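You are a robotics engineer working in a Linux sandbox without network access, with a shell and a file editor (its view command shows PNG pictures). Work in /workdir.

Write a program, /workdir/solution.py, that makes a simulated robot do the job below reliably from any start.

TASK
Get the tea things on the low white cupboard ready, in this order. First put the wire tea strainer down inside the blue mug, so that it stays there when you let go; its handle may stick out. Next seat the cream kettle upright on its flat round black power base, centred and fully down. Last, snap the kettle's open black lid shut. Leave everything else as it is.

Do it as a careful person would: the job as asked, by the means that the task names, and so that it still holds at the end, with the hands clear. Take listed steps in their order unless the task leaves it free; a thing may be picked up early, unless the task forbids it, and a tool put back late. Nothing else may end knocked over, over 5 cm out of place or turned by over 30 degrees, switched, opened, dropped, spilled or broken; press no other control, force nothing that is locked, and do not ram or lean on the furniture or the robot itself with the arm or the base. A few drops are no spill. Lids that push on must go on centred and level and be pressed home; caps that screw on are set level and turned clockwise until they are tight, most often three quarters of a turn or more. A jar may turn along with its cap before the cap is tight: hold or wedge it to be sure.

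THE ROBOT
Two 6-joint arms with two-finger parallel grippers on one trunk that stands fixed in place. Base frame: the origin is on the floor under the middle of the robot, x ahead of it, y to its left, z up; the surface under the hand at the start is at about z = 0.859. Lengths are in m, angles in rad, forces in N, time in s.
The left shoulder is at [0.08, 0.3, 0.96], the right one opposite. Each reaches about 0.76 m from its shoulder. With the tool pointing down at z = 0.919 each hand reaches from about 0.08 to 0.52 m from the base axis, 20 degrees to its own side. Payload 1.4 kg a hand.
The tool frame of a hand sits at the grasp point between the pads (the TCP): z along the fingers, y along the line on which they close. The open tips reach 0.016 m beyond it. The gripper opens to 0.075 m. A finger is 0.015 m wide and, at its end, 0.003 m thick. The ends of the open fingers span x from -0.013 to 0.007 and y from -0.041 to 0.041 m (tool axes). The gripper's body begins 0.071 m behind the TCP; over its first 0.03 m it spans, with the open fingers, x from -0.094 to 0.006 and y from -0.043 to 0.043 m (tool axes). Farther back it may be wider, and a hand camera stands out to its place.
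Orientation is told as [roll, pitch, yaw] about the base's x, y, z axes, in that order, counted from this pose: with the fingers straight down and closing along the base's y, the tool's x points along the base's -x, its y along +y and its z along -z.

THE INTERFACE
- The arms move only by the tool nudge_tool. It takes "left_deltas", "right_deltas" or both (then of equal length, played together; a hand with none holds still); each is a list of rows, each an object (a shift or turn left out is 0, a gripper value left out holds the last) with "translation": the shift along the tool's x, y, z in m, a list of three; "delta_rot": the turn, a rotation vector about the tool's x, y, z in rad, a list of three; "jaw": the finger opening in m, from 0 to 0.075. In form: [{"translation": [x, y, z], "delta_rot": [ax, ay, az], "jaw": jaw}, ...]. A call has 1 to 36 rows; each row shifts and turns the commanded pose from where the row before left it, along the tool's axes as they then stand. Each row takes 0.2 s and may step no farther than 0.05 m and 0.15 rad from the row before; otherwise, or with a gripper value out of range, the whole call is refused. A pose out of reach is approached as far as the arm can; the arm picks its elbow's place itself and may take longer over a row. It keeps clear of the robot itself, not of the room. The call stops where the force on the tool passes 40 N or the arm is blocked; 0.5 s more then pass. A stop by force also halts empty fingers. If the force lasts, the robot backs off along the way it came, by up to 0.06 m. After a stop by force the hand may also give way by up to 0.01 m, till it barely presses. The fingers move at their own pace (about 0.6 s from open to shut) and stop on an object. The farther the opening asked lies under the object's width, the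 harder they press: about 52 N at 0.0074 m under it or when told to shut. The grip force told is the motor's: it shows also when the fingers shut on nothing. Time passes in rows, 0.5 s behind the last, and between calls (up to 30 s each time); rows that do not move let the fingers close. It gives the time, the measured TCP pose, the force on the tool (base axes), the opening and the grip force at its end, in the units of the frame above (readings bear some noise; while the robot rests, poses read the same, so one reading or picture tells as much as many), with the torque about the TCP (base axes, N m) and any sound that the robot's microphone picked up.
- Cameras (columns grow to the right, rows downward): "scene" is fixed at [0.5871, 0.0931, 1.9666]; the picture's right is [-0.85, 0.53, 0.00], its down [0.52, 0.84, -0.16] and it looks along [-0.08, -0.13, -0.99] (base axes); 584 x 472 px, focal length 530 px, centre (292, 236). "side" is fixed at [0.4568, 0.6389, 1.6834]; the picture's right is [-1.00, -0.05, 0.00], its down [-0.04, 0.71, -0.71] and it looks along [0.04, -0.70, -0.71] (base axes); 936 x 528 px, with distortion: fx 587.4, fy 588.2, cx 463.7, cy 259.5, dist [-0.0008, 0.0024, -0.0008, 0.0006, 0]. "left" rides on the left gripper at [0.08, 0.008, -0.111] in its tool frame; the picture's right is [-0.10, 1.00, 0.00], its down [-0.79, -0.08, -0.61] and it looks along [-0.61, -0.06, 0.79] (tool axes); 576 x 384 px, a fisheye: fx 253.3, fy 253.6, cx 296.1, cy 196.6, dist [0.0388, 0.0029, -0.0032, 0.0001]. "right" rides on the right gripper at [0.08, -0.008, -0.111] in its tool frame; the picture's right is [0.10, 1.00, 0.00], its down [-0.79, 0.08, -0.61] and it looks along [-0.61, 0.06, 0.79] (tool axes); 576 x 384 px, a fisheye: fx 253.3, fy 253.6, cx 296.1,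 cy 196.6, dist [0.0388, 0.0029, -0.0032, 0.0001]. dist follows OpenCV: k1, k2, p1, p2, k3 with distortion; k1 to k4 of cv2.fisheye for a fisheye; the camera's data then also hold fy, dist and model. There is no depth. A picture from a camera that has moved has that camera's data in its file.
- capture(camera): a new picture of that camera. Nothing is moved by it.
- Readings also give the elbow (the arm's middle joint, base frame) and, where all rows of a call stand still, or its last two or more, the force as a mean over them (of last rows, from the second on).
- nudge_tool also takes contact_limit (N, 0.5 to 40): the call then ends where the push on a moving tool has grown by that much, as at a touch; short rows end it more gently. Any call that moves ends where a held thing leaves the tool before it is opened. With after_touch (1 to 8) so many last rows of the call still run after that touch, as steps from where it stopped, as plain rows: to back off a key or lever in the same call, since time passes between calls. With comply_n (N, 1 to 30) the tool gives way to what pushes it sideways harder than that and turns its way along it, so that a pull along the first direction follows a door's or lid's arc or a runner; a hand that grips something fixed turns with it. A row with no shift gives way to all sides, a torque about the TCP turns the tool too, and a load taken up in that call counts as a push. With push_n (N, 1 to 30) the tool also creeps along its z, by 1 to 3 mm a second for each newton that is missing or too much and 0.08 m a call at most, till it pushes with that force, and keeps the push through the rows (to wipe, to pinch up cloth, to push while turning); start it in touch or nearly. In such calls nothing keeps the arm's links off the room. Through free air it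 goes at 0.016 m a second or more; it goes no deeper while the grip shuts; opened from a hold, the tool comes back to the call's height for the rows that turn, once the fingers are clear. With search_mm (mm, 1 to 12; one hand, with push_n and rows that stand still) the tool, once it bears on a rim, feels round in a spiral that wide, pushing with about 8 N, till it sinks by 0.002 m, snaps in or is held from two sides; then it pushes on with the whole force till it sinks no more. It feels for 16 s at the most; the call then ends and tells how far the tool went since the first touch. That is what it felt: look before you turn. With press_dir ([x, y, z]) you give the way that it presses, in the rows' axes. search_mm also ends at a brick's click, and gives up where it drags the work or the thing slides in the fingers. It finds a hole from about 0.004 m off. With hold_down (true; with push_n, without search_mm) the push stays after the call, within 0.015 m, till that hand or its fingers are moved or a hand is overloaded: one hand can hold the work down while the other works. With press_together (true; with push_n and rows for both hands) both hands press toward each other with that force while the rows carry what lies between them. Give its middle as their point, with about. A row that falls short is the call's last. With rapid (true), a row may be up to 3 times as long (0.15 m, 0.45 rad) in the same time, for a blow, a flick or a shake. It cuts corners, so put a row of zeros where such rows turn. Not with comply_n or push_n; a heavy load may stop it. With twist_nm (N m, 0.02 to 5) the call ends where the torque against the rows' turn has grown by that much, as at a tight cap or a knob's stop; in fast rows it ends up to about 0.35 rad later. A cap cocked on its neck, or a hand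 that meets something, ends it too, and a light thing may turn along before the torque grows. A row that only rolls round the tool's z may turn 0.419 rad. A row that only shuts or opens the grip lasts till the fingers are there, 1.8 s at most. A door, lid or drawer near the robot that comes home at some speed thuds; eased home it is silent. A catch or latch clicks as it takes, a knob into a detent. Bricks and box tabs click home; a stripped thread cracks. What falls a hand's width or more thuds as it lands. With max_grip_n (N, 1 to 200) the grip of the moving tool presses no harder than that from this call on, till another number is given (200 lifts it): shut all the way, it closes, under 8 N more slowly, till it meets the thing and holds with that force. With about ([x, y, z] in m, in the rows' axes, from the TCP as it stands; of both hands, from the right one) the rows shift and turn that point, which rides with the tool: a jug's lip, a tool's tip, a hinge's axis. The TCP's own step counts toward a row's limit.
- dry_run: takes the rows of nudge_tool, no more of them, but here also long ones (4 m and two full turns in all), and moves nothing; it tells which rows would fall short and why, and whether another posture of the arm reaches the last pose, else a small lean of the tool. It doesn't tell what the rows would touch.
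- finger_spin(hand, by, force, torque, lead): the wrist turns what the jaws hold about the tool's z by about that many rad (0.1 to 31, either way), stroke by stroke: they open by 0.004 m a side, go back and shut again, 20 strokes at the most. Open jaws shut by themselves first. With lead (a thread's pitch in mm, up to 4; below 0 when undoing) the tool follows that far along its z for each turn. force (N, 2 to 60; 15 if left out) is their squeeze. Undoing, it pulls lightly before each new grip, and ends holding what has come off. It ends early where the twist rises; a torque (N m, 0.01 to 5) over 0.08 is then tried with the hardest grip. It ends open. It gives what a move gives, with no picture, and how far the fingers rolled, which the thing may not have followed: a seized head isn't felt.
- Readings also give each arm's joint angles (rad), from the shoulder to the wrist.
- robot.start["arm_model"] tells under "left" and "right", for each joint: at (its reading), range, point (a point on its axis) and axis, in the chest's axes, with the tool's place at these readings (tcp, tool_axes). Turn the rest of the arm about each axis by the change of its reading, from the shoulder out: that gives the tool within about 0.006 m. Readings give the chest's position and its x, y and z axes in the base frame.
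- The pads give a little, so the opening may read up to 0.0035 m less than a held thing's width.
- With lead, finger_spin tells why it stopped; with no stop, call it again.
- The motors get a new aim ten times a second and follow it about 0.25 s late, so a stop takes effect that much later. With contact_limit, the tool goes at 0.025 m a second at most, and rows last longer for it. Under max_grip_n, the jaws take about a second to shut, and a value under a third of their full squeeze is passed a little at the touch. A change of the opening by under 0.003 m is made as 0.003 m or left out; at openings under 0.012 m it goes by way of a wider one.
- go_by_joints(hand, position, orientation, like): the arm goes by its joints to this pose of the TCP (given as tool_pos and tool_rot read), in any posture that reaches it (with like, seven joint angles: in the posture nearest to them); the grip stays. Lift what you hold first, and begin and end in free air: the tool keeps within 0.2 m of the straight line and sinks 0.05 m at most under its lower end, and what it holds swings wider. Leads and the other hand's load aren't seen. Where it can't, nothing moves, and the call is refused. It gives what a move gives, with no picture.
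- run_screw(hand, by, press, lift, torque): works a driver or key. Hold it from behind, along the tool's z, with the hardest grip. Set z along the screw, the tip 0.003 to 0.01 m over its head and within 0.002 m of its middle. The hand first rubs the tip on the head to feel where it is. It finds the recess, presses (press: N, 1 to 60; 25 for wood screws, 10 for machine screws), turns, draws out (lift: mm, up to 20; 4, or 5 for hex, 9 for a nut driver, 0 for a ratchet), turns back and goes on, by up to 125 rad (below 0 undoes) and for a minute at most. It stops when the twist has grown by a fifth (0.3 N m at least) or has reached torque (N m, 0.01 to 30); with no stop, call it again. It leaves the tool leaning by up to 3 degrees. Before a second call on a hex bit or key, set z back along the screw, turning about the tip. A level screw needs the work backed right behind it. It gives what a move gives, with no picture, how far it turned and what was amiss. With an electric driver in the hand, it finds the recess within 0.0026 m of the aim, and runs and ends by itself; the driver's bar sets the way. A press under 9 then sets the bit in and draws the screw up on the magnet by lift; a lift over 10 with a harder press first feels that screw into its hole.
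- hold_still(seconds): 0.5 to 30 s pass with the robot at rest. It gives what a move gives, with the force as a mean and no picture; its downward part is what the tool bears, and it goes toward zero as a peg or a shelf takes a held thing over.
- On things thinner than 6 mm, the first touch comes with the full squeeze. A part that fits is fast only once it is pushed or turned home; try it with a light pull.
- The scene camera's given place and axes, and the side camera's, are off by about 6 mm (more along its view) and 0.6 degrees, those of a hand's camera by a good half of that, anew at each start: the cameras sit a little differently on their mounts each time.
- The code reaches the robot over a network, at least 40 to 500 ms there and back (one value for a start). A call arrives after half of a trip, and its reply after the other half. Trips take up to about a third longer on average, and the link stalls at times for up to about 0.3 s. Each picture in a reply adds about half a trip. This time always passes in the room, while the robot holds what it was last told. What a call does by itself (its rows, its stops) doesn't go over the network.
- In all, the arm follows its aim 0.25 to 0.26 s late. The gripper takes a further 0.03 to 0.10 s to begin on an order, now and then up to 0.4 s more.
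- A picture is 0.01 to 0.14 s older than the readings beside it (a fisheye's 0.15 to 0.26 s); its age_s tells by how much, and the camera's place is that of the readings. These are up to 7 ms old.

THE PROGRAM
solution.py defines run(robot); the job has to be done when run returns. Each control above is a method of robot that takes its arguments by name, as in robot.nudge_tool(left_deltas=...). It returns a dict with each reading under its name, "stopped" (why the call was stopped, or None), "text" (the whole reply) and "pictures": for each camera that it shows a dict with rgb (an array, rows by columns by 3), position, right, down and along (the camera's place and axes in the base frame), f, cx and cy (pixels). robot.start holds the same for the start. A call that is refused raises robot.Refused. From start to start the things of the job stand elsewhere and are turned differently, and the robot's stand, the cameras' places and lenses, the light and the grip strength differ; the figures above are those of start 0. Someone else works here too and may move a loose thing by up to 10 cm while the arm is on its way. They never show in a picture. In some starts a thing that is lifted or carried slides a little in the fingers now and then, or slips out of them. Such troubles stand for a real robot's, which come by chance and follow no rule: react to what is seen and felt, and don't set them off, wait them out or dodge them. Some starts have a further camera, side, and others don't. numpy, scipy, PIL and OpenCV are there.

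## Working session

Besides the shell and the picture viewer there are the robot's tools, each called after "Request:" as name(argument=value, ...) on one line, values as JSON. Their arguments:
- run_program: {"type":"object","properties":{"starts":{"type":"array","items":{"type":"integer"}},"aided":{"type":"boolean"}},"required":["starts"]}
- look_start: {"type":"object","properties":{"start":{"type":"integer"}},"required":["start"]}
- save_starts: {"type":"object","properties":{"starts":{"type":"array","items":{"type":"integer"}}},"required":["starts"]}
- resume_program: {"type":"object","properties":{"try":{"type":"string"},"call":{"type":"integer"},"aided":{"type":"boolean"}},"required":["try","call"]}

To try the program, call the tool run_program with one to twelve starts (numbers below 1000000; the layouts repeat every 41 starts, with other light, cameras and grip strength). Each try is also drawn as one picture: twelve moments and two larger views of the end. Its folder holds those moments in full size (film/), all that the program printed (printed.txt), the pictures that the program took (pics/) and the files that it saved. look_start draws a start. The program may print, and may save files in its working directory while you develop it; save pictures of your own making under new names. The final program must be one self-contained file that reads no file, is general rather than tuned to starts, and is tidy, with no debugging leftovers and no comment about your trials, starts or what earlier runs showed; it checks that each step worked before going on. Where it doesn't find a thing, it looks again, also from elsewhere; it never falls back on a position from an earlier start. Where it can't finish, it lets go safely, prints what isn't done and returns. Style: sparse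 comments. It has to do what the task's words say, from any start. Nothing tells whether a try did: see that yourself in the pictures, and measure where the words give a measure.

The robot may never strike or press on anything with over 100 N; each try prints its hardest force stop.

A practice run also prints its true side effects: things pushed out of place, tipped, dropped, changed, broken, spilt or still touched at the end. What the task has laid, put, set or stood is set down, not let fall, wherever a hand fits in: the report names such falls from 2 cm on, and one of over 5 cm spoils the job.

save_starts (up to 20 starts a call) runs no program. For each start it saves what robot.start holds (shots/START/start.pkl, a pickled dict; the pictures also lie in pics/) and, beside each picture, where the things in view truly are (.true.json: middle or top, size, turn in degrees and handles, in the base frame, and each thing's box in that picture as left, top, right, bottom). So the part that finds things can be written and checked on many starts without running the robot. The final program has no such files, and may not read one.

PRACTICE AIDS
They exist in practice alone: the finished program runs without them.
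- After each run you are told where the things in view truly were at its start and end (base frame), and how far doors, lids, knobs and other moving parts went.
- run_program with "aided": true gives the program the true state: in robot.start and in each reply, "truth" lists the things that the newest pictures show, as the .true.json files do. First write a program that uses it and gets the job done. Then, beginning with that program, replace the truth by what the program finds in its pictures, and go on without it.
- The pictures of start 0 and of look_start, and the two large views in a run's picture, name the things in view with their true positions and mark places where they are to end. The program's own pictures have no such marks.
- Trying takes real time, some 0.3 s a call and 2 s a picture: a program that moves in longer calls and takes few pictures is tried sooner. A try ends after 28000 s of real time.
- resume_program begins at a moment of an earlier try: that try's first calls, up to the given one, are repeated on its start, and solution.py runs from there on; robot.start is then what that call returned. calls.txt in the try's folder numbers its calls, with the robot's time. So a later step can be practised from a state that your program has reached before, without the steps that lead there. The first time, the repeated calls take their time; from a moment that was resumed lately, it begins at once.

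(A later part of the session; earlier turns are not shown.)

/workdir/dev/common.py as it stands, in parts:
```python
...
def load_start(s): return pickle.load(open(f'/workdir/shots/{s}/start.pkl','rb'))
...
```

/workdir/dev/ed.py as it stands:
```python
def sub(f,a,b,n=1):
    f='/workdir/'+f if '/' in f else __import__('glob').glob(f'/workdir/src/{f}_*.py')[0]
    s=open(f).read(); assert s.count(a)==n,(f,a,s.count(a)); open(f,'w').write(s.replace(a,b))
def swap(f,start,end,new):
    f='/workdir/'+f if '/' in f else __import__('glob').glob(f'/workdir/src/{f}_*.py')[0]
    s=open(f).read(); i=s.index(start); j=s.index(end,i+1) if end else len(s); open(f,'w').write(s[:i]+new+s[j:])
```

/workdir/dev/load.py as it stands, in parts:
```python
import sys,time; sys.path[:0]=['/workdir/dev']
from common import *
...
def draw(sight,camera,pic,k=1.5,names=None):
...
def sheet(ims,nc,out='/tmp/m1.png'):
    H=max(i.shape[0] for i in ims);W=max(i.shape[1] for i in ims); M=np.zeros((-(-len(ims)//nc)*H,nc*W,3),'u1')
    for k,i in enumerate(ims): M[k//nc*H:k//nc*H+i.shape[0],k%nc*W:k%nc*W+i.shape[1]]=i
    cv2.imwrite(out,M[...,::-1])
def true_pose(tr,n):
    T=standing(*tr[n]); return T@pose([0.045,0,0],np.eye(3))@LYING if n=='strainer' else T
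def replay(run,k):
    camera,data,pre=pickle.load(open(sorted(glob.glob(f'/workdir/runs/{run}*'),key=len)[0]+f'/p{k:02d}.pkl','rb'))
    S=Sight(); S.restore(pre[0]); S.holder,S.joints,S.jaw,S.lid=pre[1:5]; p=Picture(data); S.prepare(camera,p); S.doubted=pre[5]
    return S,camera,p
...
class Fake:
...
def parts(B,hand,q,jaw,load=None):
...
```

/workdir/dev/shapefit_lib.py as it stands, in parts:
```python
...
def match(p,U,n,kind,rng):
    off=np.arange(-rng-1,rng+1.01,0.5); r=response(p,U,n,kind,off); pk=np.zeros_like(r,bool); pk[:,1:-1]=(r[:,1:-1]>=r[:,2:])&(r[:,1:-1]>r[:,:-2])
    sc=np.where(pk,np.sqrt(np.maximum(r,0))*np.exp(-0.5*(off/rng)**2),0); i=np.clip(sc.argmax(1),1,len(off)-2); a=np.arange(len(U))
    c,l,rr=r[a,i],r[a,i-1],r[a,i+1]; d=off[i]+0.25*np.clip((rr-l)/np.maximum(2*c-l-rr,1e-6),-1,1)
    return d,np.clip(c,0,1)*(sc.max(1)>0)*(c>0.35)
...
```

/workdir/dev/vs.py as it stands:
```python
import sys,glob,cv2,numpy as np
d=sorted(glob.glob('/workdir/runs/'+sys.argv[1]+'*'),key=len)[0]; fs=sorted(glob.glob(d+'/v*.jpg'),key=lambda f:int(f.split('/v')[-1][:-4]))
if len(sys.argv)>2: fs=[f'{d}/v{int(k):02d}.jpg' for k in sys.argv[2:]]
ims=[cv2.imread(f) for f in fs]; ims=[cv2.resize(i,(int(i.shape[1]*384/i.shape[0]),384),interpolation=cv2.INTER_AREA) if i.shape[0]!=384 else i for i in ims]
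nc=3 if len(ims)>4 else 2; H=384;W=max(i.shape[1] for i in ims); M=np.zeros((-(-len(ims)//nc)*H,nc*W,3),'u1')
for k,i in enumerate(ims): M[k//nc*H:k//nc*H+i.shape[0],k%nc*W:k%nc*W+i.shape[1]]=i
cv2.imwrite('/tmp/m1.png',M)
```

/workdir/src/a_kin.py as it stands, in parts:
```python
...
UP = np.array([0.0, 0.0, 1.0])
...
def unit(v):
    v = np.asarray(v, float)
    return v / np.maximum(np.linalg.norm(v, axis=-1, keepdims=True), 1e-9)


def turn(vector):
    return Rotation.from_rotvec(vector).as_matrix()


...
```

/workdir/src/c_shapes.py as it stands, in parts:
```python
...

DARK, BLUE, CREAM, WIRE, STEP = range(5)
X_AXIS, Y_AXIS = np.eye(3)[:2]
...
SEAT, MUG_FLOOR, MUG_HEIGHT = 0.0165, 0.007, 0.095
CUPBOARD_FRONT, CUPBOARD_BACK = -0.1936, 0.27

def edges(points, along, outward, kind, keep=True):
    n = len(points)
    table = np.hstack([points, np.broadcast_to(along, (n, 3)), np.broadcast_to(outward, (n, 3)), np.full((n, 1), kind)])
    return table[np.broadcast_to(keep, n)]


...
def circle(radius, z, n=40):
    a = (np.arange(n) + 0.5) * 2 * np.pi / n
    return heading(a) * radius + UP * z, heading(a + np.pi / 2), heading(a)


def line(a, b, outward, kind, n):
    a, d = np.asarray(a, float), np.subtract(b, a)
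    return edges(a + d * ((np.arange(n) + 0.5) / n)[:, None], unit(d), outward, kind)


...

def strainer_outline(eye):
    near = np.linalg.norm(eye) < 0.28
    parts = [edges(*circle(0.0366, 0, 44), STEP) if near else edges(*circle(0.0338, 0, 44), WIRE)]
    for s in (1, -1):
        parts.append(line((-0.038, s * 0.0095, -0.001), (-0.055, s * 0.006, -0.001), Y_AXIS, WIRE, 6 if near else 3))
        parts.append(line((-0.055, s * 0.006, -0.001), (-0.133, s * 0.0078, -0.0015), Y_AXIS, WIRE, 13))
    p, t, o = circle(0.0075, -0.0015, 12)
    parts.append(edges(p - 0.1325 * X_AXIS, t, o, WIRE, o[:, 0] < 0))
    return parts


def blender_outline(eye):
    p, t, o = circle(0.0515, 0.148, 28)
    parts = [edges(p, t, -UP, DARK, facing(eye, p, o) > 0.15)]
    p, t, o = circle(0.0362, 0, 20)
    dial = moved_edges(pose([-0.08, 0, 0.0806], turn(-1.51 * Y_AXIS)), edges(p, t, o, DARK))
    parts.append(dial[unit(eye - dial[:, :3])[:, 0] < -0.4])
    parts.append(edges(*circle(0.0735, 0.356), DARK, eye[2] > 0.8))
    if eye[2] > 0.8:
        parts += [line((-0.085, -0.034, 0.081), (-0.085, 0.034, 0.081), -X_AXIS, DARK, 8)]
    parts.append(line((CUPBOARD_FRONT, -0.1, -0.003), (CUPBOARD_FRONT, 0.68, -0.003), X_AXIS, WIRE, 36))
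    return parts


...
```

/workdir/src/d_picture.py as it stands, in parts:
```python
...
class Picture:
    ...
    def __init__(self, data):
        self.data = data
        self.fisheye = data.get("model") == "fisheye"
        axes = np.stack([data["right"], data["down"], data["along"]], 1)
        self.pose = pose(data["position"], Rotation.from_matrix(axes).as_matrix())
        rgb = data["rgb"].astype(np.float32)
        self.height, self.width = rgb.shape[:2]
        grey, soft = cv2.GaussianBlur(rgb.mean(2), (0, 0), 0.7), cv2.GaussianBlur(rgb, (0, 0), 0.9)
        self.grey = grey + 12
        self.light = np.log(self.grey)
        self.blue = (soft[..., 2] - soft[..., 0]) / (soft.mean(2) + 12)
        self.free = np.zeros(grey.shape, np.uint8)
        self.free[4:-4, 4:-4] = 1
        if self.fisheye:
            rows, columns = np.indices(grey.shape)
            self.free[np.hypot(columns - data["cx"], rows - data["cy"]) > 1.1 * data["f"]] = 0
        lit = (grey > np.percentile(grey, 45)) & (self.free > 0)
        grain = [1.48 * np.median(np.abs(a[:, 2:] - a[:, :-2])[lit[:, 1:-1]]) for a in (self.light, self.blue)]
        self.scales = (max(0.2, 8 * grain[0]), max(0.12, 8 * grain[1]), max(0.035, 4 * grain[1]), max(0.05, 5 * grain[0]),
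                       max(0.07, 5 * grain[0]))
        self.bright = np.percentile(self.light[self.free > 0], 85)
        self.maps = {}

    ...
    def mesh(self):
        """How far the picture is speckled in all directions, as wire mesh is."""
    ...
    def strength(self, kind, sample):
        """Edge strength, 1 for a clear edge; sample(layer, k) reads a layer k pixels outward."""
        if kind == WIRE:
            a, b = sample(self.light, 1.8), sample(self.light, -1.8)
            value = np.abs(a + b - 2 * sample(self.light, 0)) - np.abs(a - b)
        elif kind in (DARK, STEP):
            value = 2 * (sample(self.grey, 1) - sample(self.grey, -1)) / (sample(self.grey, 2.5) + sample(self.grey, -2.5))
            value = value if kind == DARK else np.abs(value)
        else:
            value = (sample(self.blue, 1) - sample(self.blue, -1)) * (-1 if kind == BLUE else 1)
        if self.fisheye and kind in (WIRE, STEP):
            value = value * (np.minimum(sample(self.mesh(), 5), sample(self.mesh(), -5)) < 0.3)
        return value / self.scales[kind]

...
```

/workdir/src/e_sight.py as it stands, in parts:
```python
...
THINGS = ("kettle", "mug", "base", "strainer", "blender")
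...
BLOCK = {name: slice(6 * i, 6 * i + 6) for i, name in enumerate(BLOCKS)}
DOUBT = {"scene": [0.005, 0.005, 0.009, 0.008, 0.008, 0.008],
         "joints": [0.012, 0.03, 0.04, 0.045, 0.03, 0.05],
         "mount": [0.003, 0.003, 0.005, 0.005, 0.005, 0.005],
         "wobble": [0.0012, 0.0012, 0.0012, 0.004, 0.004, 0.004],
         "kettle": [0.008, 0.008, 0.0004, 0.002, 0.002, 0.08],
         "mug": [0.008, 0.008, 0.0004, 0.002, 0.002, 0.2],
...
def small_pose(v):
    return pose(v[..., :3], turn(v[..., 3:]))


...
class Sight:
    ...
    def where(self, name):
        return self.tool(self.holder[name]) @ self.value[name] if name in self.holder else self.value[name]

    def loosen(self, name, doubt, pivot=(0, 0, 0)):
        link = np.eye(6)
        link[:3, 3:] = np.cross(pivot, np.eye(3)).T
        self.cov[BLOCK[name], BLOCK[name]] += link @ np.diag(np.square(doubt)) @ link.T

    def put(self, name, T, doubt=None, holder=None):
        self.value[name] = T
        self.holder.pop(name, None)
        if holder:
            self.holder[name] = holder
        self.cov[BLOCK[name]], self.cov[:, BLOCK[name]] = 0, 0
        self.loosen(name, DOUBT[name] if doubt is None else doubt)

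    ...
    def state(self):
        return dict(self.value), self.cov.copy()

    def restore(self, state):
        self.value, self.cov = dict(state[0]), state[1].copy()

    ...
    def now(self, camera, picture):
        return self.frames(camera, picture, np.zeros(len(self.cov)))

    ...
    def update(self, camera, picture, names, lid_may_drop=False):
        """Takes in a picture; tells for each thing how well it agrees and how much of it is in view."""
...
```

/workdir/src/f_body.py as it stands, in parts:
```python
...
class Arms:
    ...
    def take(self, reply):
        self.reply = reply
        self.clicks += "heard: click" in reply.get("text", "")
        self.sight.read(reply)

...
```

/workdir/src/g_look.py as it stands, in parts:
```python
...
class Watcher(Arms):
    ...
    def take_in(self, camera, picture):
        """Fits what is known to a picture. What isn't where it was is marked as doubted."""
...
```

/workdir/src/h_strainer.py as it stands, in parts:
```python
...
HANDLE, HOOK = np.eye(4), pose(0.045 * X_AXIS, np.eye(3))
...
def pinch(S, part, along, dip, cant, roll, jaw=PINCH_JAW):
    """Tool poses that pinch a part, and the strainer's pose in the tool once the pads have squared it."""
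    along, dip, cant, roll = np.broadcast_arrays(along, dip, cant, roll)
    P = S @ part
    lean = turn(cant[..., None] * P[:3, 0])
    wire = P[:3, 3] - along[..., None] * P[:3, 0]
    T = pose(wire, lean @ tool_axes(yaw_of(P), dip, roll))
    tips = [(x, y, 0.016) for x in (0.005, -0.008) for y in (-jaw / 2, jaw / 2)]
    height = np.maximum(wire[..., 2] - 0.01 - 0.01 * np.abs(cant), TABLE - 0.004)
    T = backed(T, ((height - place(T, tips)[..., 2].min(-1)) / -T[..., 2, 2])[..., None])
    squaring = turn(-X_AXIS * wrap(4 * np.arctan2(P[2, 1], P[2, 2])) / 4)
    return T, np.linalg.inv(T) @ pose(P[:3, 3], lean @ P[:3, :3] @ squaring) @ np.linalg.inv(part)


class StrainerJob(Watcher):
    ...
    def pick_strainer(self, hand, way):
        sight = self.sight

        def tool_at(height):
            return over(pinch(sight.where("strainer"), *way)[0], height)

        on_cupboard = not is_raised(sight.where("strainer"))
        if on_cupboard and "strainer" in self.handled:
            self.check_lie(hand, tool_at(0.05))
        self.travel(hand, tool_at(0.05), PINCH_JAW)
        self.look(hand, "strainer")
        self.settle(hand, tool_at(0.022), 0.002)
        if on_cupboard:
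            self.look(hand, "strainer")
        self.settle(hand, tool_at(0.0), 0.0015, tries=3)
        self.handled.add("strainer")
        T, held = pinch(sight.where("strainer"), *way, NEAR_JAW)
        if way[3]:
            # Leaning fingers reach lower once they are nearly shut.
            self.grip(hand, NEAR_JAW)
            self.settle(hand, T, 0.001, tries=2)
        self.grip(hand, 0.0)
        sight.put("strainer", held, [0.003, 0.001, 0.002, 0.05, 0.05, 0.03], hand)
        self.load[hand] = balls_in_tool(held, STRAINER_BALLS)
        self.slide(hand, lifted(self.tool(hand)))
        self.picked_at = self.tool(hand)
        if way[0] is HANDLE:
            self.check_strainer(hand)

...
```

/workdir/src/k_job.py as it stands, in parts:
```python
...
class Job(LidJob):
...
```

```bash
cd /workdir; python - <<'E'
import sys; sys.path.insert(0,'dev')
from ed import *
sub('c',"""    parts = [edges(*circle(0.0366, 0, 44), STEP) if near else edges(*circle(0.0338, 0, 44), WIRE)]
""","""    parts = [edges(*circle(0.0366, 0, 44), STEP) if near else edges(*circle(0.0338, 0, 44), WIRE)]
    if np.linalg.norm(eye) < 0.17:
        parts.append(edges(*circle(0.0333, 0, 44), STEP))
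""")
sub('h',"""    \"\"\"Tool poses that pinch a part, and the strainer's pose in the tool once the pads have squared it.\"\"\"""",
"""    \"\"\"Tool poses that pinch a part, and the strainer's pose in the tool then.\"\"\"""")
sub('h',"""    squaring = turn(""","""    if part is HANDLE and abs(P[2, 1]) < 0.7:
        return T, np.linalg.inv(T) @ S
    # The pads square what lies flat between them.
    squaring = turn(""")
sub('h',"[0.003, 0.001, 0.002, 0.05, 0.05, 0.03], hand)","[0.003, 0.001, 0.002, 0.07, 0.05, 0.03], hand)")
E
cat > /tmp/seq.py <<'E'
import os; os.environ['OMP_NUM_THREADS']='1'; os.environ['OPENBLAS_NUM_THREADS']='1'
import sys,re; sys.path.insert(0,'/workdir/dev')
from load import *
cv2.setNumThreads(1)
G={**pickle.load(open('/tmp/gold0.pkl','rb')),**pickle.load(open('/tmp/gold1.pkl','rb'))}
part=int(sys.argv[1]); out={}
st0=load_start(0)
for n,i in enumerate(sorted(G)):
    if n%2!=part: continue
    d,v,H0,res=G[i]; H=H0@small_pose(np.array([0,0,0,-v[2],0,0])); C=None; o=[]
    for k,_,_ in res:
        S,cam,p=replay(d[5:],k); B=Job(Fake(st0)); B.sight=S; B.doubted=set(S.doubted)-{'strainer'}; B.handled={'strainer'}
        S.put('strainer',H,[0.003,0.001,0.002,0.07,0.05,0.03],cam)
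        if C is not None: S.cov[BLOCK['strainer'],BLOCK['strainer']]=C
        S.loosen("strainer",[0.004,0.0005,0.001,0.01,0.07,0.012],np.linalg.inv(H)[:3,3])
        B.take_in(cam,p); H=S.value['strainer']; C=S.cov[BLOCK['strainer'],BLOCK['strainer']].copy()
        o.append((H.copy(),B.verdict.get('strainer',(0,0))[0],np.linalg.inv(S.now(cam,p)['camera'])@S.where('strainer')))
    out[i]=o
pickle.dump(out,open(f'/tmp/seq{part}.pkl','wb'))
E
cat > /tmp/t6.py <<'E'
import pickle,numpy as np
G={**pickle.load(open('/tmp/gold0.pkl','rb')),**pickle.load(open('/tmp/gold1.pkl','rb'))}
Q={**pickle.load(open('/tmp/seq0.pkl','rb')),**pickle.load(open('/tmp/seq1.pkl','rb'))}
E=[];A=[]
f=lambda H:tuple((H[[0,2],3]*1e3).round().astype(int).tolist())
for i in sorted(Q):
    d,v,H0,res=G[i]
    e=[np.linalg.norm((o[2]-r[2][3])[:3,3])*1e3 for o,r in zip(Q[i],res)]; E.append(e[-1]); A+=[o[1] for o in Q[i]]
    if max(e)>3 or min(o[1] for o in Q[i])<0.65: print(i,d[5:],[r[0] for r in res],v[:3],np.round(e),'ag',[round(o[1],2) for o in Q[i]],[f(o[0]) for o in Q[i]],'gold',[f(r[2][2]) for r in res],[round(float(r[2][0]),2) for r in res])
print(np.percentile(E,[50,80,95]),np.percentile(A,[5,20,50]))
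E
(python /tmp/seq.py 0 & python /tmp/seq.py 1; wait) 2>&1 | tail -5; python /tmp/t6.py
```

```text
6 031_start16 [13, 14] [0.07, 1.6, -0.17] [0. 5.] ag [0.96, 0.78] [(67, -13), (66, -12)] gold [(67, -13), (68, -16)] [1.87, 1.68]
14 033_start32 [11, 12, 13] [0.09, 2.05, 0.0] [ 6. 16.  5.] ag [0, 0, 0.54] [(83, -28), (83, -28), (63, -21)] gold [(82, -23), (69, -31), (65, -26)] [0.85, 0.9, 0.98]
27 040_start38 [7, 8, 9] [0.07, 1.45, 0.34] [0. 2. 3.] ag [0.87, 0.79, 0.9] [(70, -1), (71, -7), (73, -8)] gold [(70, -1), (72, -6), (72, -6)] [1.66, 1.8, 1.74]
49 046_start35 [32, 33, 34] [0.08, 2.05, 0.0] [ 9. 25.  0.] ag [0, 0, 0.53] [(73, -25), (73, -25), (54, -20)] gold [(72, -18), (50, -34), (55, -20)] [0.73, 0.96, 0.89]
67 049_start3 [7, 8, 9] [0.08, 1.45, 0.0] [0. 5. 0.] ag [0.91, 0.78, 0.77] [(82, -1), (82, -2), (83, -2)] gold [(82, -1), (83, -5), (83, -2)] [1.78, 1.63, 1.52]
92 054_start10 [17, 18, 19] [0.08, 1.45, -0.17] [0. 1. 4.] ag [0.93, 0.9, 0.79] [(81, -3), (82, 11), (82, 12)] gold [(81, -3), (82, 12), (81, 16)] [1.77, 1.75, 1.56]
[0.17080691 0.46701742 1.26441955] [0.77793037 0.86583355 0.92214557]
```

```bash
cd /workdir; python dev/vs.py 033_start32 10 11 12 13; cp /tmp/m1.png /tmp/m2.png; python dev/vs.py 046_start35 31 32 33 34; python -c "
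import cv2,numpy as np
cv2.imwrite('/tmp/m1.png',np.hstack([cv2.imread('/tmp/m2.png'),cv2.imread('/tmp/m1.png')])[::1,::1])"
```

```text
(no output)
```

View /tmp/m1.png

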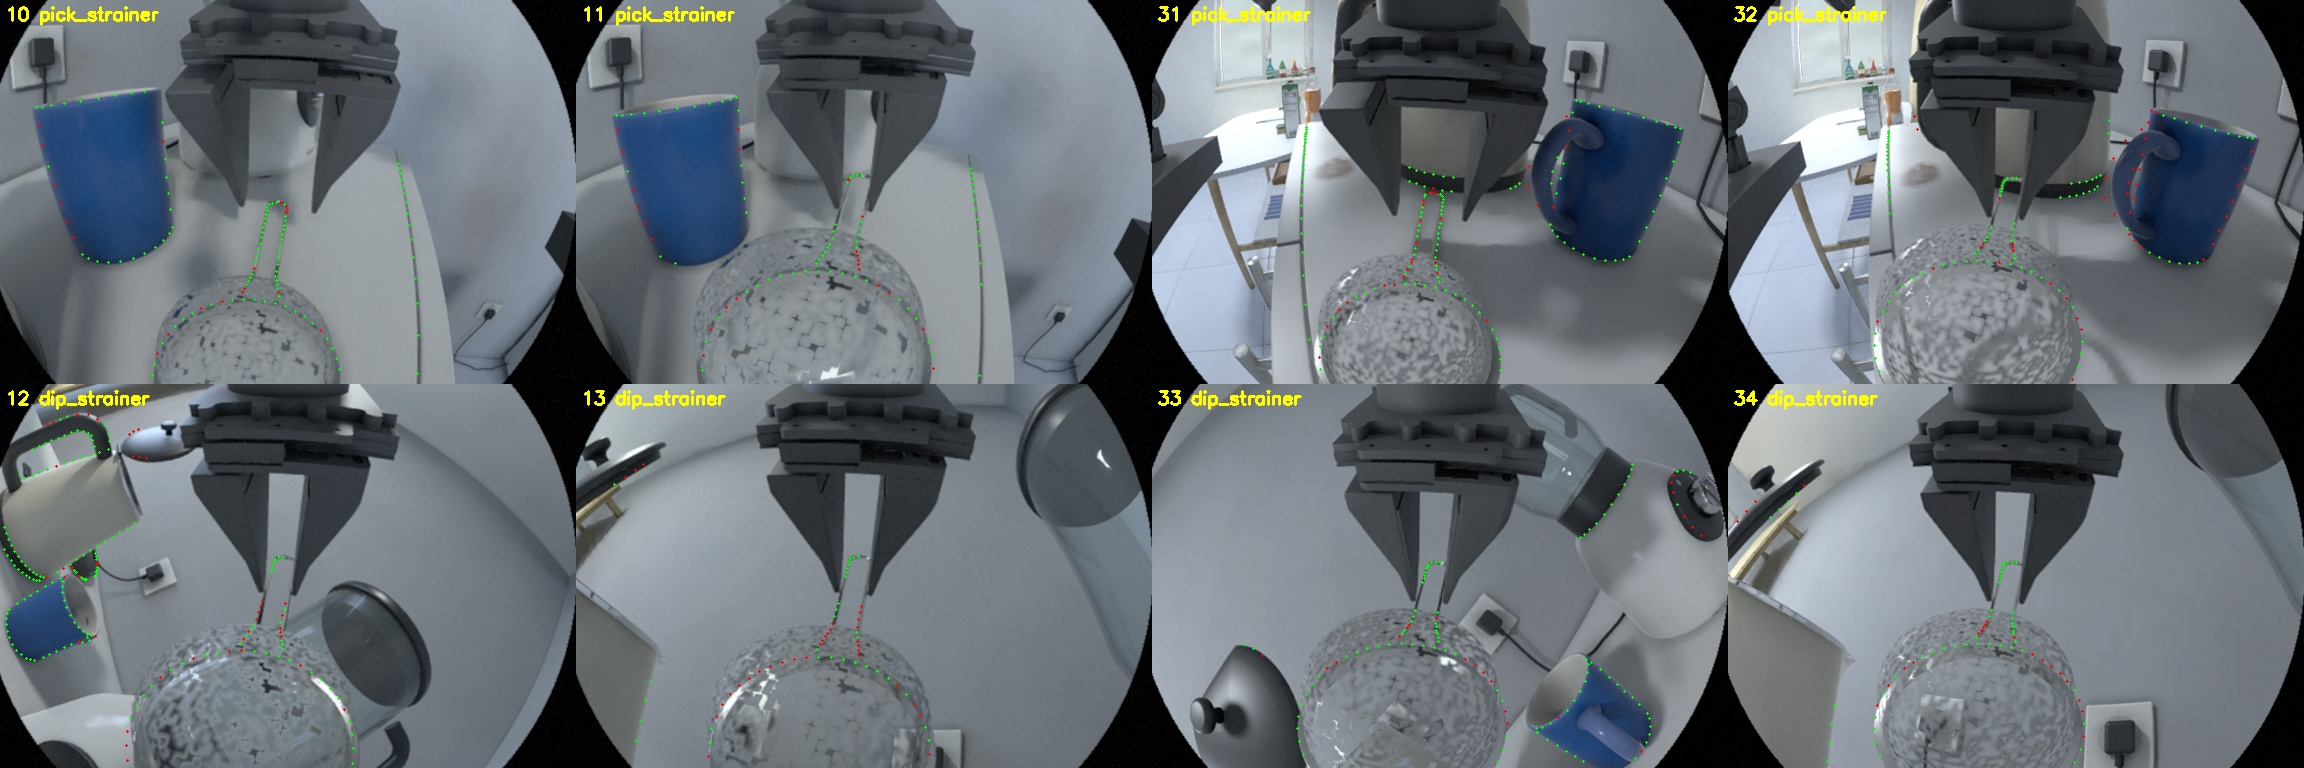

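```bash
cd /workdir; python - <<'E'
import sys; sys.path.insert(0,'dev')
from ed import *
sub('c',"    if np.linalg.norm(eye) < 0.17:\n","    if np.linalg.norm(eye) < 0.17 and eye[2] > 0:\n")
E
(python /tmp/seq.py 0 & python /tmp/seq.py 1; wait) 2>&1 | tail -5; python /tmp/t6.py | head -4; grep -A8 "pinch.*2.05" runs/033_start32/printed.txt | head -12; grep -B1 -A5 "^32 " runs/046_start35/printed.txt
```

```text
6 031_start16 [13, 14] [0.07, 1.6, -0.17] [0. 5.] ag [0.96, 0.78] [(67, -13), (66, -12)] gold [(67, -13), (68, -16)] [1.87, 1.68]
14 033_start32 [11, 12, 13] [0.09, 2.05, 0.0] [15.  9. 10.] ag [0.75, 0.54, 0.66] [(71, -33), (76, -31), (75, -29)] gold [(82, -23), (69, -31), (65, -26)] [0.85, 0.9, 0.98]
27 040_start38 [7, 8, 9] [0.07, 1.45, 0.34] [0. 2. 3.] ag [0.87, 0.79, 0.9] [(70, -1), (71, -7), (73, -8)] gold [(70, -1), (72, -6), (72, -6)] [1.66, 1.8, 1.74]
49 046_start35 [32, 33, 34] [0.08, 2.05, 0.0] [9. 1. 4.] ag [0, 0.65, 0.52] [(73, -25), (51, -35), (53, -19)] gold [(72, -18), (50, -34), (55, -20)] [0.73, 0.96, 0.89]
   pinch right [0.09 2.05 0.   3.14]
4 t93 r pick_strainer 
5 t101 r pick_strainer 
Trying again: the strainer isn't in the fingers.
6 t117 s strainer_is_in  DOUBT strainer
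7 t117 s find  DOUBT strainer
8 t117 s find 
   pinch right [0.09 2.05 0.   3.14]
9 t138 r pick_strainer 
10 t145 r pick_strainer 
11 t154 r pick_strainer st79/6 j16.7 in[ 82   2 -27]
12 t164 r dip_strainer ba86/3 st74/6 j16.7 in[ 81   2 -27]
31 t234 r pick_strainer 
32 t241 r pick_strainer st87/7 j16.8 in[ 71   2 -23]
33 t249 r dip_strainer st88/7 j16.8 in[ 72   2 -24]
34 t254 r dip_strainer st82/7 j16.6 in[ 73   2 -23]
35 t267 r dip_strainer 
36 t272 s strainer_is_in 
== put_strainer_in_mug t272
```

```bash
cd /workdir; grep -c "mesh(), 5" keep/*/d_picture.py; cat > /tmp/t7.py <<'E'
import pickle,numpy as np,re
picks=pickle.load(open('/tmp/picks.pkl','rb'))
for i,(d,c) in enumerate(picks):
    k=c[1][0][0]
    try: cam,data,pre=pickle.load(open(f'{d}/p{k:02d}.pkl','rb'))
    except Exception as e: continue
    H=pre[0][0]['strainer']
    if H[2,2]>0.2 or abs(H[1,2])>0.7:
        L=[l.strip() for l in open(d+'/printed.txt') if re.match(r'(%s) t'%'|'.join(str(t[0]) for t in c[1]),l)]
        print(i,d[5:],c[0][6:],'up' if H[2,2]>0.2 else 'side',[(l.split()[0],re.findall(r'st\d+/\d+|DOUBT \w+|in\[.*?\]',l)) for l in L],c[2:3])
E
python /tmp/t7.py
```

```text
keep/src_030/d_picture.py:0
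keep/src_035/d_picture.py:0
keep/src_043/d_picture.py:0
keep/src_046/d_picture.py:0
keep/src_047/d_picture.py:1
keep/src_053/d_picture.py:1
keep/src_060/d_picture.py:1
keep/src_062/d_picture.py:1
keep/src_063/d_picture.py:1
keep/src_067/d_picture.py:1
12 032_start17 right [ 0.07  1.45 -0.17  0.  ] side [('6', ['st97/3', 'in[-70  -2   5]'])] []
13 032_start17 right [0.08 1.45 0.   3.14] side [('12', ['st76/5', 'in[80  0  5]']), ('13', ['st83/5', 'in[82 -1  7]']), ('14', ['st73/5', 'in[81 -1  7]'])] []
14 033_start32 right [0.09 2.05 0.   3.14] up [('11', ['st79/6', 'in[ 82   2 -27]']), ('12', ['st74/6', 'in[ 81   2 -27]']), ('13', ['st67/6', 'in[ 83   1 -24]'])] []
49 046_start35 right [0.08 2.05 0.   3.14] up [('32', ['st87/7', 'in[ 71   2 -23]']), ('33', ['st88/7', 'in[ 72   2 -24]']), ('34', ['st82/7', 'in[ 73   2 -23]'])] []
74 051_start215 right [0.07 2.35 0.   3.14] side [('14', ['st57/3', 'in[ 27   8 -53]'])] []
75 051_start215 right [0.07 2.35 0.   3.14] side [('20', ['DOUBT strainer', 'in[ 50   0 -42]'])] ["the strainer isn't where it wa"]
76 051_start215 right [0.07 2.35 0.   3.14] side [('26', ['st61/2', 'in[ 31   8 -54]'])] ['no free way for the right hand']
77 051_start215 right [0.08 1.3  0.   3.14] side [('37', ['st66/5', 'in[82  0 18]']), ('38', ['DOUBT strainer', 'in[82  0 18]'])] ["the strainer isn't where it wa"]
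78 051_start215 right [0.07 2.35 0.   3.14] side [('44', ['DOUBT strainer', 'in[ 46   0 -45]'])] ["the strainer isn't where it wa"]
79 051_start215 right [0.07 2.35 0.   3.14] side [('50', ['st91/1', 'in[ 26 -11 -54]'])] ['no free way for the right hand']
80 051_start215 right [0.07 2.35 0.   3.14] side [('60', ['st100/3', 'in[ 43  -5 -43]'])] []
81 051_start215 right [0.07 2.35 0.17 3.14] side [('66', ['st42/2', 'in[ 30  -7 -46]'])] []
95 054_start13 right [0.08 1.6  0.   3.14] up [('13', ['st81/6', 'in[ 80   0 -10]']), ('14', ['st82/6', 'in[ 85   0 -15]']), ('15', ['st100/6', 'in[ 86   0 -16]'])] ['staged drop.']
107 054_start18 right [0.08 1.75 0.   3.14] side [('67', ['st97/4', 'in[ 81  -3 -17]'])] ['the strainer is out of reach.']
117 055_start17 right [-0.05  2.05 -0.17  3.14] side [('42', ['st40/1', 'in[-36  10  30]'])] []
118 055_start17 right [0.08 1.15 0.   3.14] side [('49', ['st93/5', 'in[79  5 29]']), ('50', ['st89/5', 'in[78  3 28]']), ('51', ['st88/5', 'in[80  2 29]'])] []
162 067_start286 right [0.08 1.   0.   3.14] side [('23', ['st75/10', 'in[54 -3 29]']), ('24', ['DOUBT strainer', 'in[54 -3 28]'])] ["the strainer isn't where it wa"]
```

```bash
cd /workdir; python - <<'E'
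import sys; sys.path.insert(0,'dev')
from ed import *
swap('c',"def strainer_outline","def blender_outline",'''def strainer_outline(eye):
    near = np.linalg.norm(eye) < 0.28
    under_dome = near and unit(eye)[2] < -0.3
    parts = [edges(*circle(0.0366, 0, 44), VEILED if under_dome else STEP) if near else edges(*circle(0.0338, 0, 44), WIRE)]
    if np.linalg.norm(eye) < 0.17 and unit(eye)[2] > 0.3:
        parts.append(edges(*circle(0.0333, 0, 44), STEP))
    for s in (1, -1):
        if not under_dome:
            parts.append(line((-0.038, s * 0.0095, -0.001), (-0.055, s * 0.006, -0.001), Y_AXIS, WIRE, 6 if near else 3))
        parts.append(line((-0.055, s * 0.006, -0.001), (-0.133, s * 0.0078, -0.0015), Y_AXIS, WIRE, 13))
    p, t, o = circle(0.0075, -0.0015, 12)
    parts.append(edges(p - 0.1325 * X_AXIS, t, o, WIRE, o[:, 0] < 0))
    return parts


''')
sub('c',"DARK, BLUE, CREAM, WIRE, STEP = range(5)","DARK, BLUE, CREAM, WIRE, STEP, VEILED = range(6)")
sub('d',"""        self.scales = (max(0.2, 8 * grain[0]), max(0.12, 8 * grain[1]), max(0.035, 4 * grain[1]), max(0.05, 5 * grain[0]),
                       max(0.07, 5 * grain[0]))
""","""        self.scales = np.maximum([0.2, 0.12, 0.035, 0.05, 0.07, 0.07], np.take(grain, [0, 1, 1, 0, 0, 0]) * [8, 8, 4, 5, 5, 5])
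""")
sub('d',"elif kind in (DARK, STEP):","elif kind in (DARK, STEP, VEILED):")
sub('d',"return value / self.scales[kind]","return value / float(self.scales[kind])")
E
cat > /tmp/t8.py <<'E'
import sys; sys.path.insert(0,'/workdir/dev')
from load import *
st0=load_start(0); ims=[]
for run,ks in (('033_start32',(11,12,13)),('046_start35',(32,33,34)),('054_start13',(13,14,15))):
    C=None
    for k in ks:
        S,cam,p=replay(run,k); B=Job(Fake(st0)); B.sight=S; B.doubted=set(S.doubted)-{'strainer'}; B.handled={'strainer'}
        if C is None: H=S.value['strainer']
        S.put('strainer',H,[0.003,0.001,0.002,0.07,0.05,0.03],cam)
        if C is not None: S.cov[BLOCK['strainer'],BLOCK['strainer']]=C
        S.loosen("strainer",[0.004,0.0005,0.001,0.01,0.07,0.012],np.linalg.inv(H)[:3,3])
        B.take_in(cam,p); H=S.value['strainer']; C=S.cov[BLOCK['strainer'],BLOCK['strainer']].copy()
        print(run,k,(H[:3,3]*1e3).round(),B.verdict.get('strainer'))
        ims.append(draw(S,cam,p,2,['strainer'])[300:,280:860])
sheet(ims,3)
E
python /tmp/t8.py
```

```text
033_start32 11 [ 80.   2. -25.] (0.7714127814353899, np.float64(0.5657894736842105))
033_start32 12 [ 78.   2. -17.] (0.8850344993008507, np.float64(0.5921052631578947))
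033_start32 13 [ 79.   1. -21.] (0.8429205800321969, np.float64(0.5789473684210527))
046_start35 32 [ 70.   1. -25.] (0.7520103965764461, np.float64(0.6052631578947368))
046_start35 33 [ 66.   2. -22.] (0.8115304028501317, np.float64(0.6447368421052632))
046_start35 34 [ 62.   3. -22.] (0.853664795595866, np.float64(0.6842105263157895))
054_start13 13 [ 82.   0. -11.] (0.972972972972973, np.float64(0.4868421052631579))
054_start13 14 [ 84.   2. -10.] (0.7948717948717948, np.float64(0.5131578947368421))
054_start13 15 [ 86.   2. -11.] (0.8648648648648649, np.float64(0.4868421052631579))
```

View /tmp/m1.png

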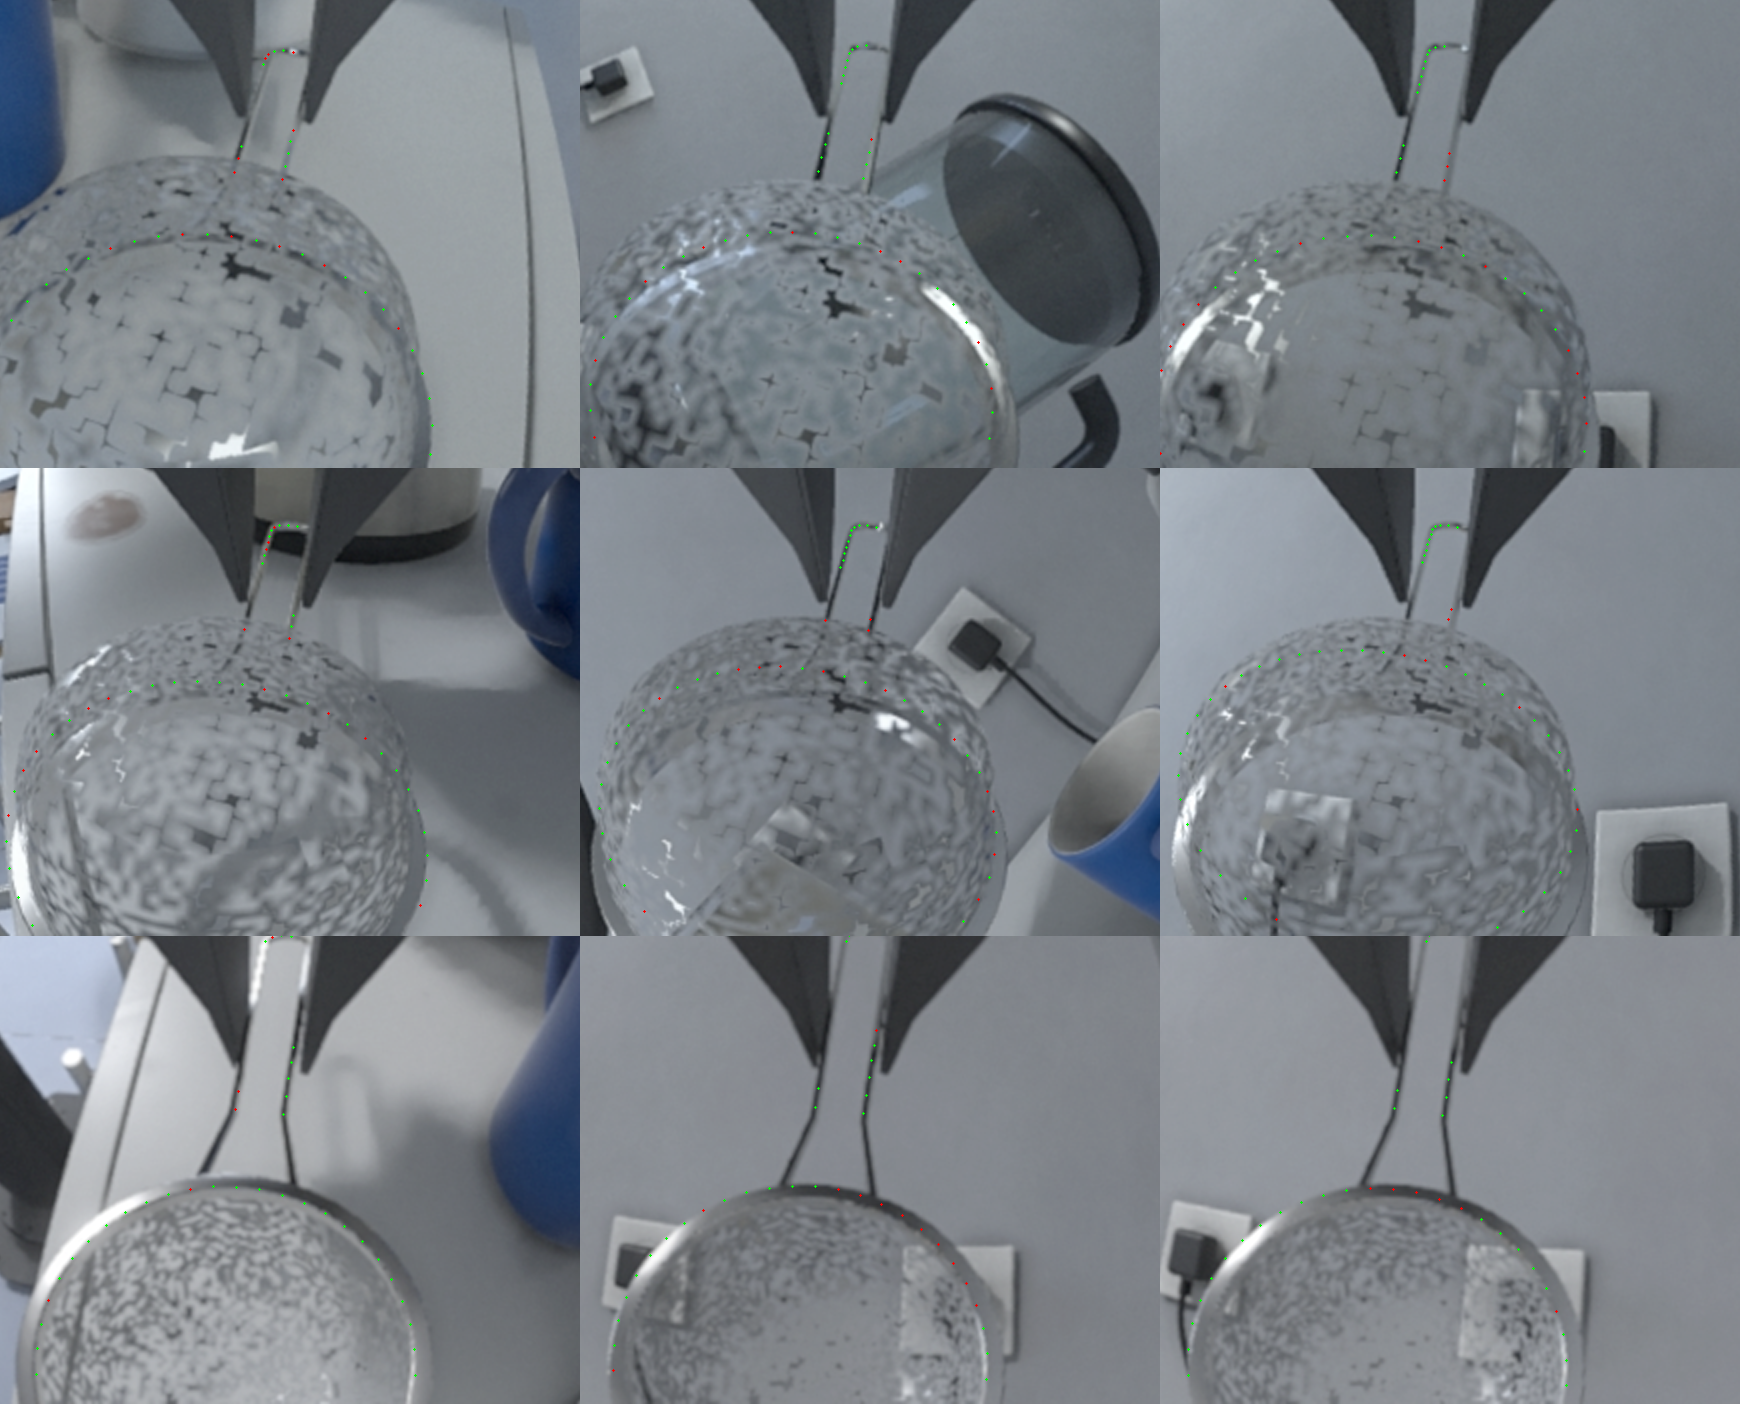

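```bash
cd /workdir; cp keep/src_067/d_picture.py src/d_picture.py; python - <<'E'
import sys; sys.path.insert(0,'dev')
from ed import *
sub('c',"DARK, BLUE, CREAM, WIRE, STEP, VEILED = range(6)","DARK, BLUE, CREAM, WIRE, STEP = range(5)")
swap('c',"def strainer_outline","def blender_outline",'''def dome_outline(eye, table, radius=0.033):
    """The strainer from its bowl's outside: the dome, and what that leaves to be seen of the other edges."""
    view, share = unit(eye), radius / np.linalg.norm(eye)
    u = unit(np.cross(view, X_AXIS))
    p, t, o = (v @ np.stack([u, np.cross(view, u), view]) for v in circle(radius * np.sqrt(1 - share**2), radius * share, 60))
    beside = np.linalg.norm(np.cross(table[:, :3], unit(eye - table[:, :3])), axis=1) > radius + 0.001
    return [table[beside | (table[:, :3] @ view > radius * share)], edges(p, t, o, STEP, p[:, 2] < -0.004)]


def strainer_outline(eye):
    near = np.linalg.norm(eye) < 0.28
    parts = [edges(*circle(0.0366, 0, 44), STEP) if near else edges(*circle(0.0338, 0, 44), WIRE)]
    if np.linalg.norm(eye) < 0.17 and unit(eye)[2] > 0.3:
        parts.append(edges(*circle(0.0333, 0, 44), STEP))
    for s in (1, -1):
        parts.append(line((-0.038, s * 0.0095, -0.001), (-0.055, s * 0.006, -0.001), Y_AXIS, WIRE, 6 if near else 3))
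        parts.append(line((-0.055, s * 0.006, -0.001), (-0.133, s * 0.0078, -0.0015), Y_AXIS, WIRE, 13))
    p, t, o = circle(0.0075, -0.0015, 12)
    parts.append(edges(p - 0.1325 * X_AXIS, t, o, WIRE, o[:, 0] < 0))
    return dome_outline(eye, np.vstack(parts)) if near and unit(eye)[2] < -0.3 else parts


''')
E
cat > /tmp/t9.py <<'E'
import sys; sys.path.insert(0,'/workdir/dev')
from load import *
ims=[]
for run,ks in (('033_start32',(10,12,13)),('046_start35',(31,33,34))):
    for k in ks:
        S,cam,p=replay(run,k)
        im=draw(S,cam,p,2,['strainer'])[300:,280:860]
        ims.append(im)
sheet(ims,3)
E
python /tmp/t9.py
```

```text
(no output)
```

View /tmp/m1.png

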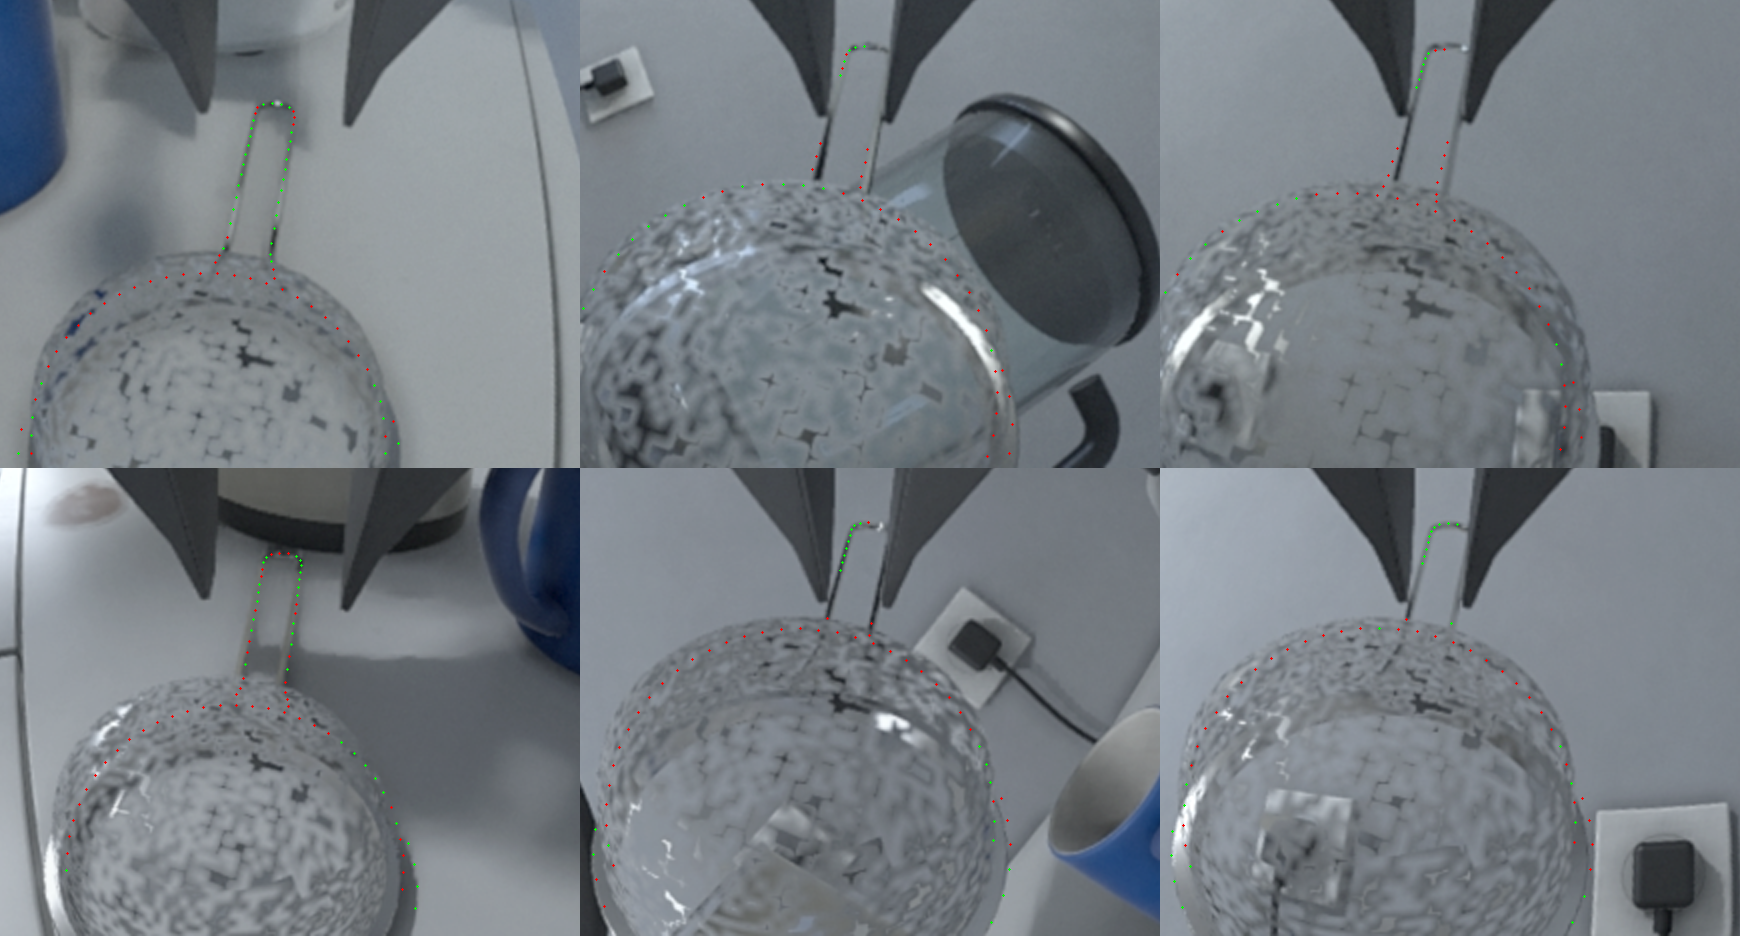

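```bash
cd /workdir; python - <<'E'
import sys; sys.path.insert(0,'dev')
from ed import *
swap('c',"def dome_outline","def strainer_outline",'''def dome_outline(eye, table):
    """The strainer from its bowl's outside: the dome, and what that leaves to be seen of the other edges."""
    eye, points = eye - DOME_CENTRE, table[:, :3] - DOME_CENTRE
    view, share = unit(eye), DOME / np.linalg.norm(eye)
    u = unit(np.cross(view, X_AXIS))
    p, t, o = (v @ np.stack([u, np.cross(view, u), view]) for v in circle(DOME * np.sqrt(1 - share**2), DOME * share, 60))
    beside = np.linalg.norm(np.cross(points, unit(eye - points)), axis=1) > DOME + 0.001
    return [table[beside | (points @ view > DOME * share)], edges(p + DOME_CENTRE, t, o, STEP, p[:, 2] < 0)]


''')
sub('c',"CUPBOARD_FRONT, CUPBOARD_BACK = ","DOME, DOME_CENTRE = 0.033, -0.003 * UP\nCUPBOARD_FRONT, CUPBOARD_BACK = ")
E
cat > /tmp/t10.py <<'E'
import sys; sys.path.insert(0,'/workdir/dev')
import load as L
from load import *
P=[replay(r,k) for r,ks in (('033_start32',(9,10,11,12,13)),('046_start35',(30,31,32,33,34))) for k in ks]
ST=[S.state() for S,_,_ in P]
for R in (0.032,0.033,0.034):
  for c in (0.001,0.003,0.005):
    L.DOME,L.DOME_CENTRE=R,-c*UP; o=[];pos=[]
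    for (S,cam,p),st in zip(P,ST):
        S.restore(st)
        if 'strainer' not in S.holder: S.loosen('strainer',[0.003,0.003,0.001,0.02,0.02,0.03])
        v=S.update(cam,p,[n for n in THINGS if n not in S.doubted]); o.append(v['strainer'][0]); pos.append(S.value['strainer'][[0,2],3]*1e3 if S.holder else np.zeros(2))
    print(R,c,np.round(np.mean(o),3),np.round(o,2),[tuple(x.round().astype(int).tolist()) for x in pos if x.any()])
E
python /tmp/t10.py
```

```text
0.032 0.001 0.654 [0.87 0.69 0.66 0.67 0.51 0.75 0.52 0.55 0.66 0.66] [(80, -33), (81, -28), (81, -29), (73, -32), (71, -27), (72, -26)]
0.032 0.003 0.706 [0.89 0.84 0.72 0.67 0.58 0.8  0.55 0.55 0.7  0.77] [(81, -33), (81, -26), (81, -27), (70, -25), (72, -26), (72, -25)]
0.032 0.005 0.709 [0.94 0.89 0.73 0.56 0.58 0.8  0.51 0.59 0.74 0.73] [(81, -30), (82, -27), (82, -26), (74, -29), (72, -24), (73, -24)]
0.033 0.001 0.692 [0.93 0.82 0.65 0.65 0.57 0.78 0.51 0.53 0.72 0.76] [(80, -31), (81, -26), (81, -27), (71, -26), (71, -25), (72, -25)]
0.033 0.003 0.73 [0.94 0.86 0.72 0.67 0.6  0.82 0.6  0.56 0.8  0.73] [(80, -30), (81, -25), (81, -26), (72, -24), (72, -24), (72, -24)]
0.033 0.005 0.721 [0.96 0.88 0.73 0.64 0.63 0.85 0.63 0.53 0.7  0.67] [(81, -29), (83, -26), (82, -25), (75, -26), (73, -23), (73, -23)]
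0.034 0.001 0.728 [0.93 0.83 0.73 0.66 0.56 0.83 0.59 0.56 0.81 0.79] [(80, -30), (82, -26), (81, -26), (70, -24), (72, -25), (72, -24)]
0.034 0.003 0.726 [0.97 0.87 0.78 0.66 0.62 0.8  0.58 0.57 0.74 0.68] [(81, -29), (82, -25), (82, -25), (73, -25), (72, -23), (73, -23)]
0.034 0.005 0.698 [0.97 0.83 0.79 0.62 0.61 0.81 0.61 0.6  0.62 0.53] [(81, -28), (82, -24), (82, -24), (74, -23), (73, -22), (73, -22)]
```

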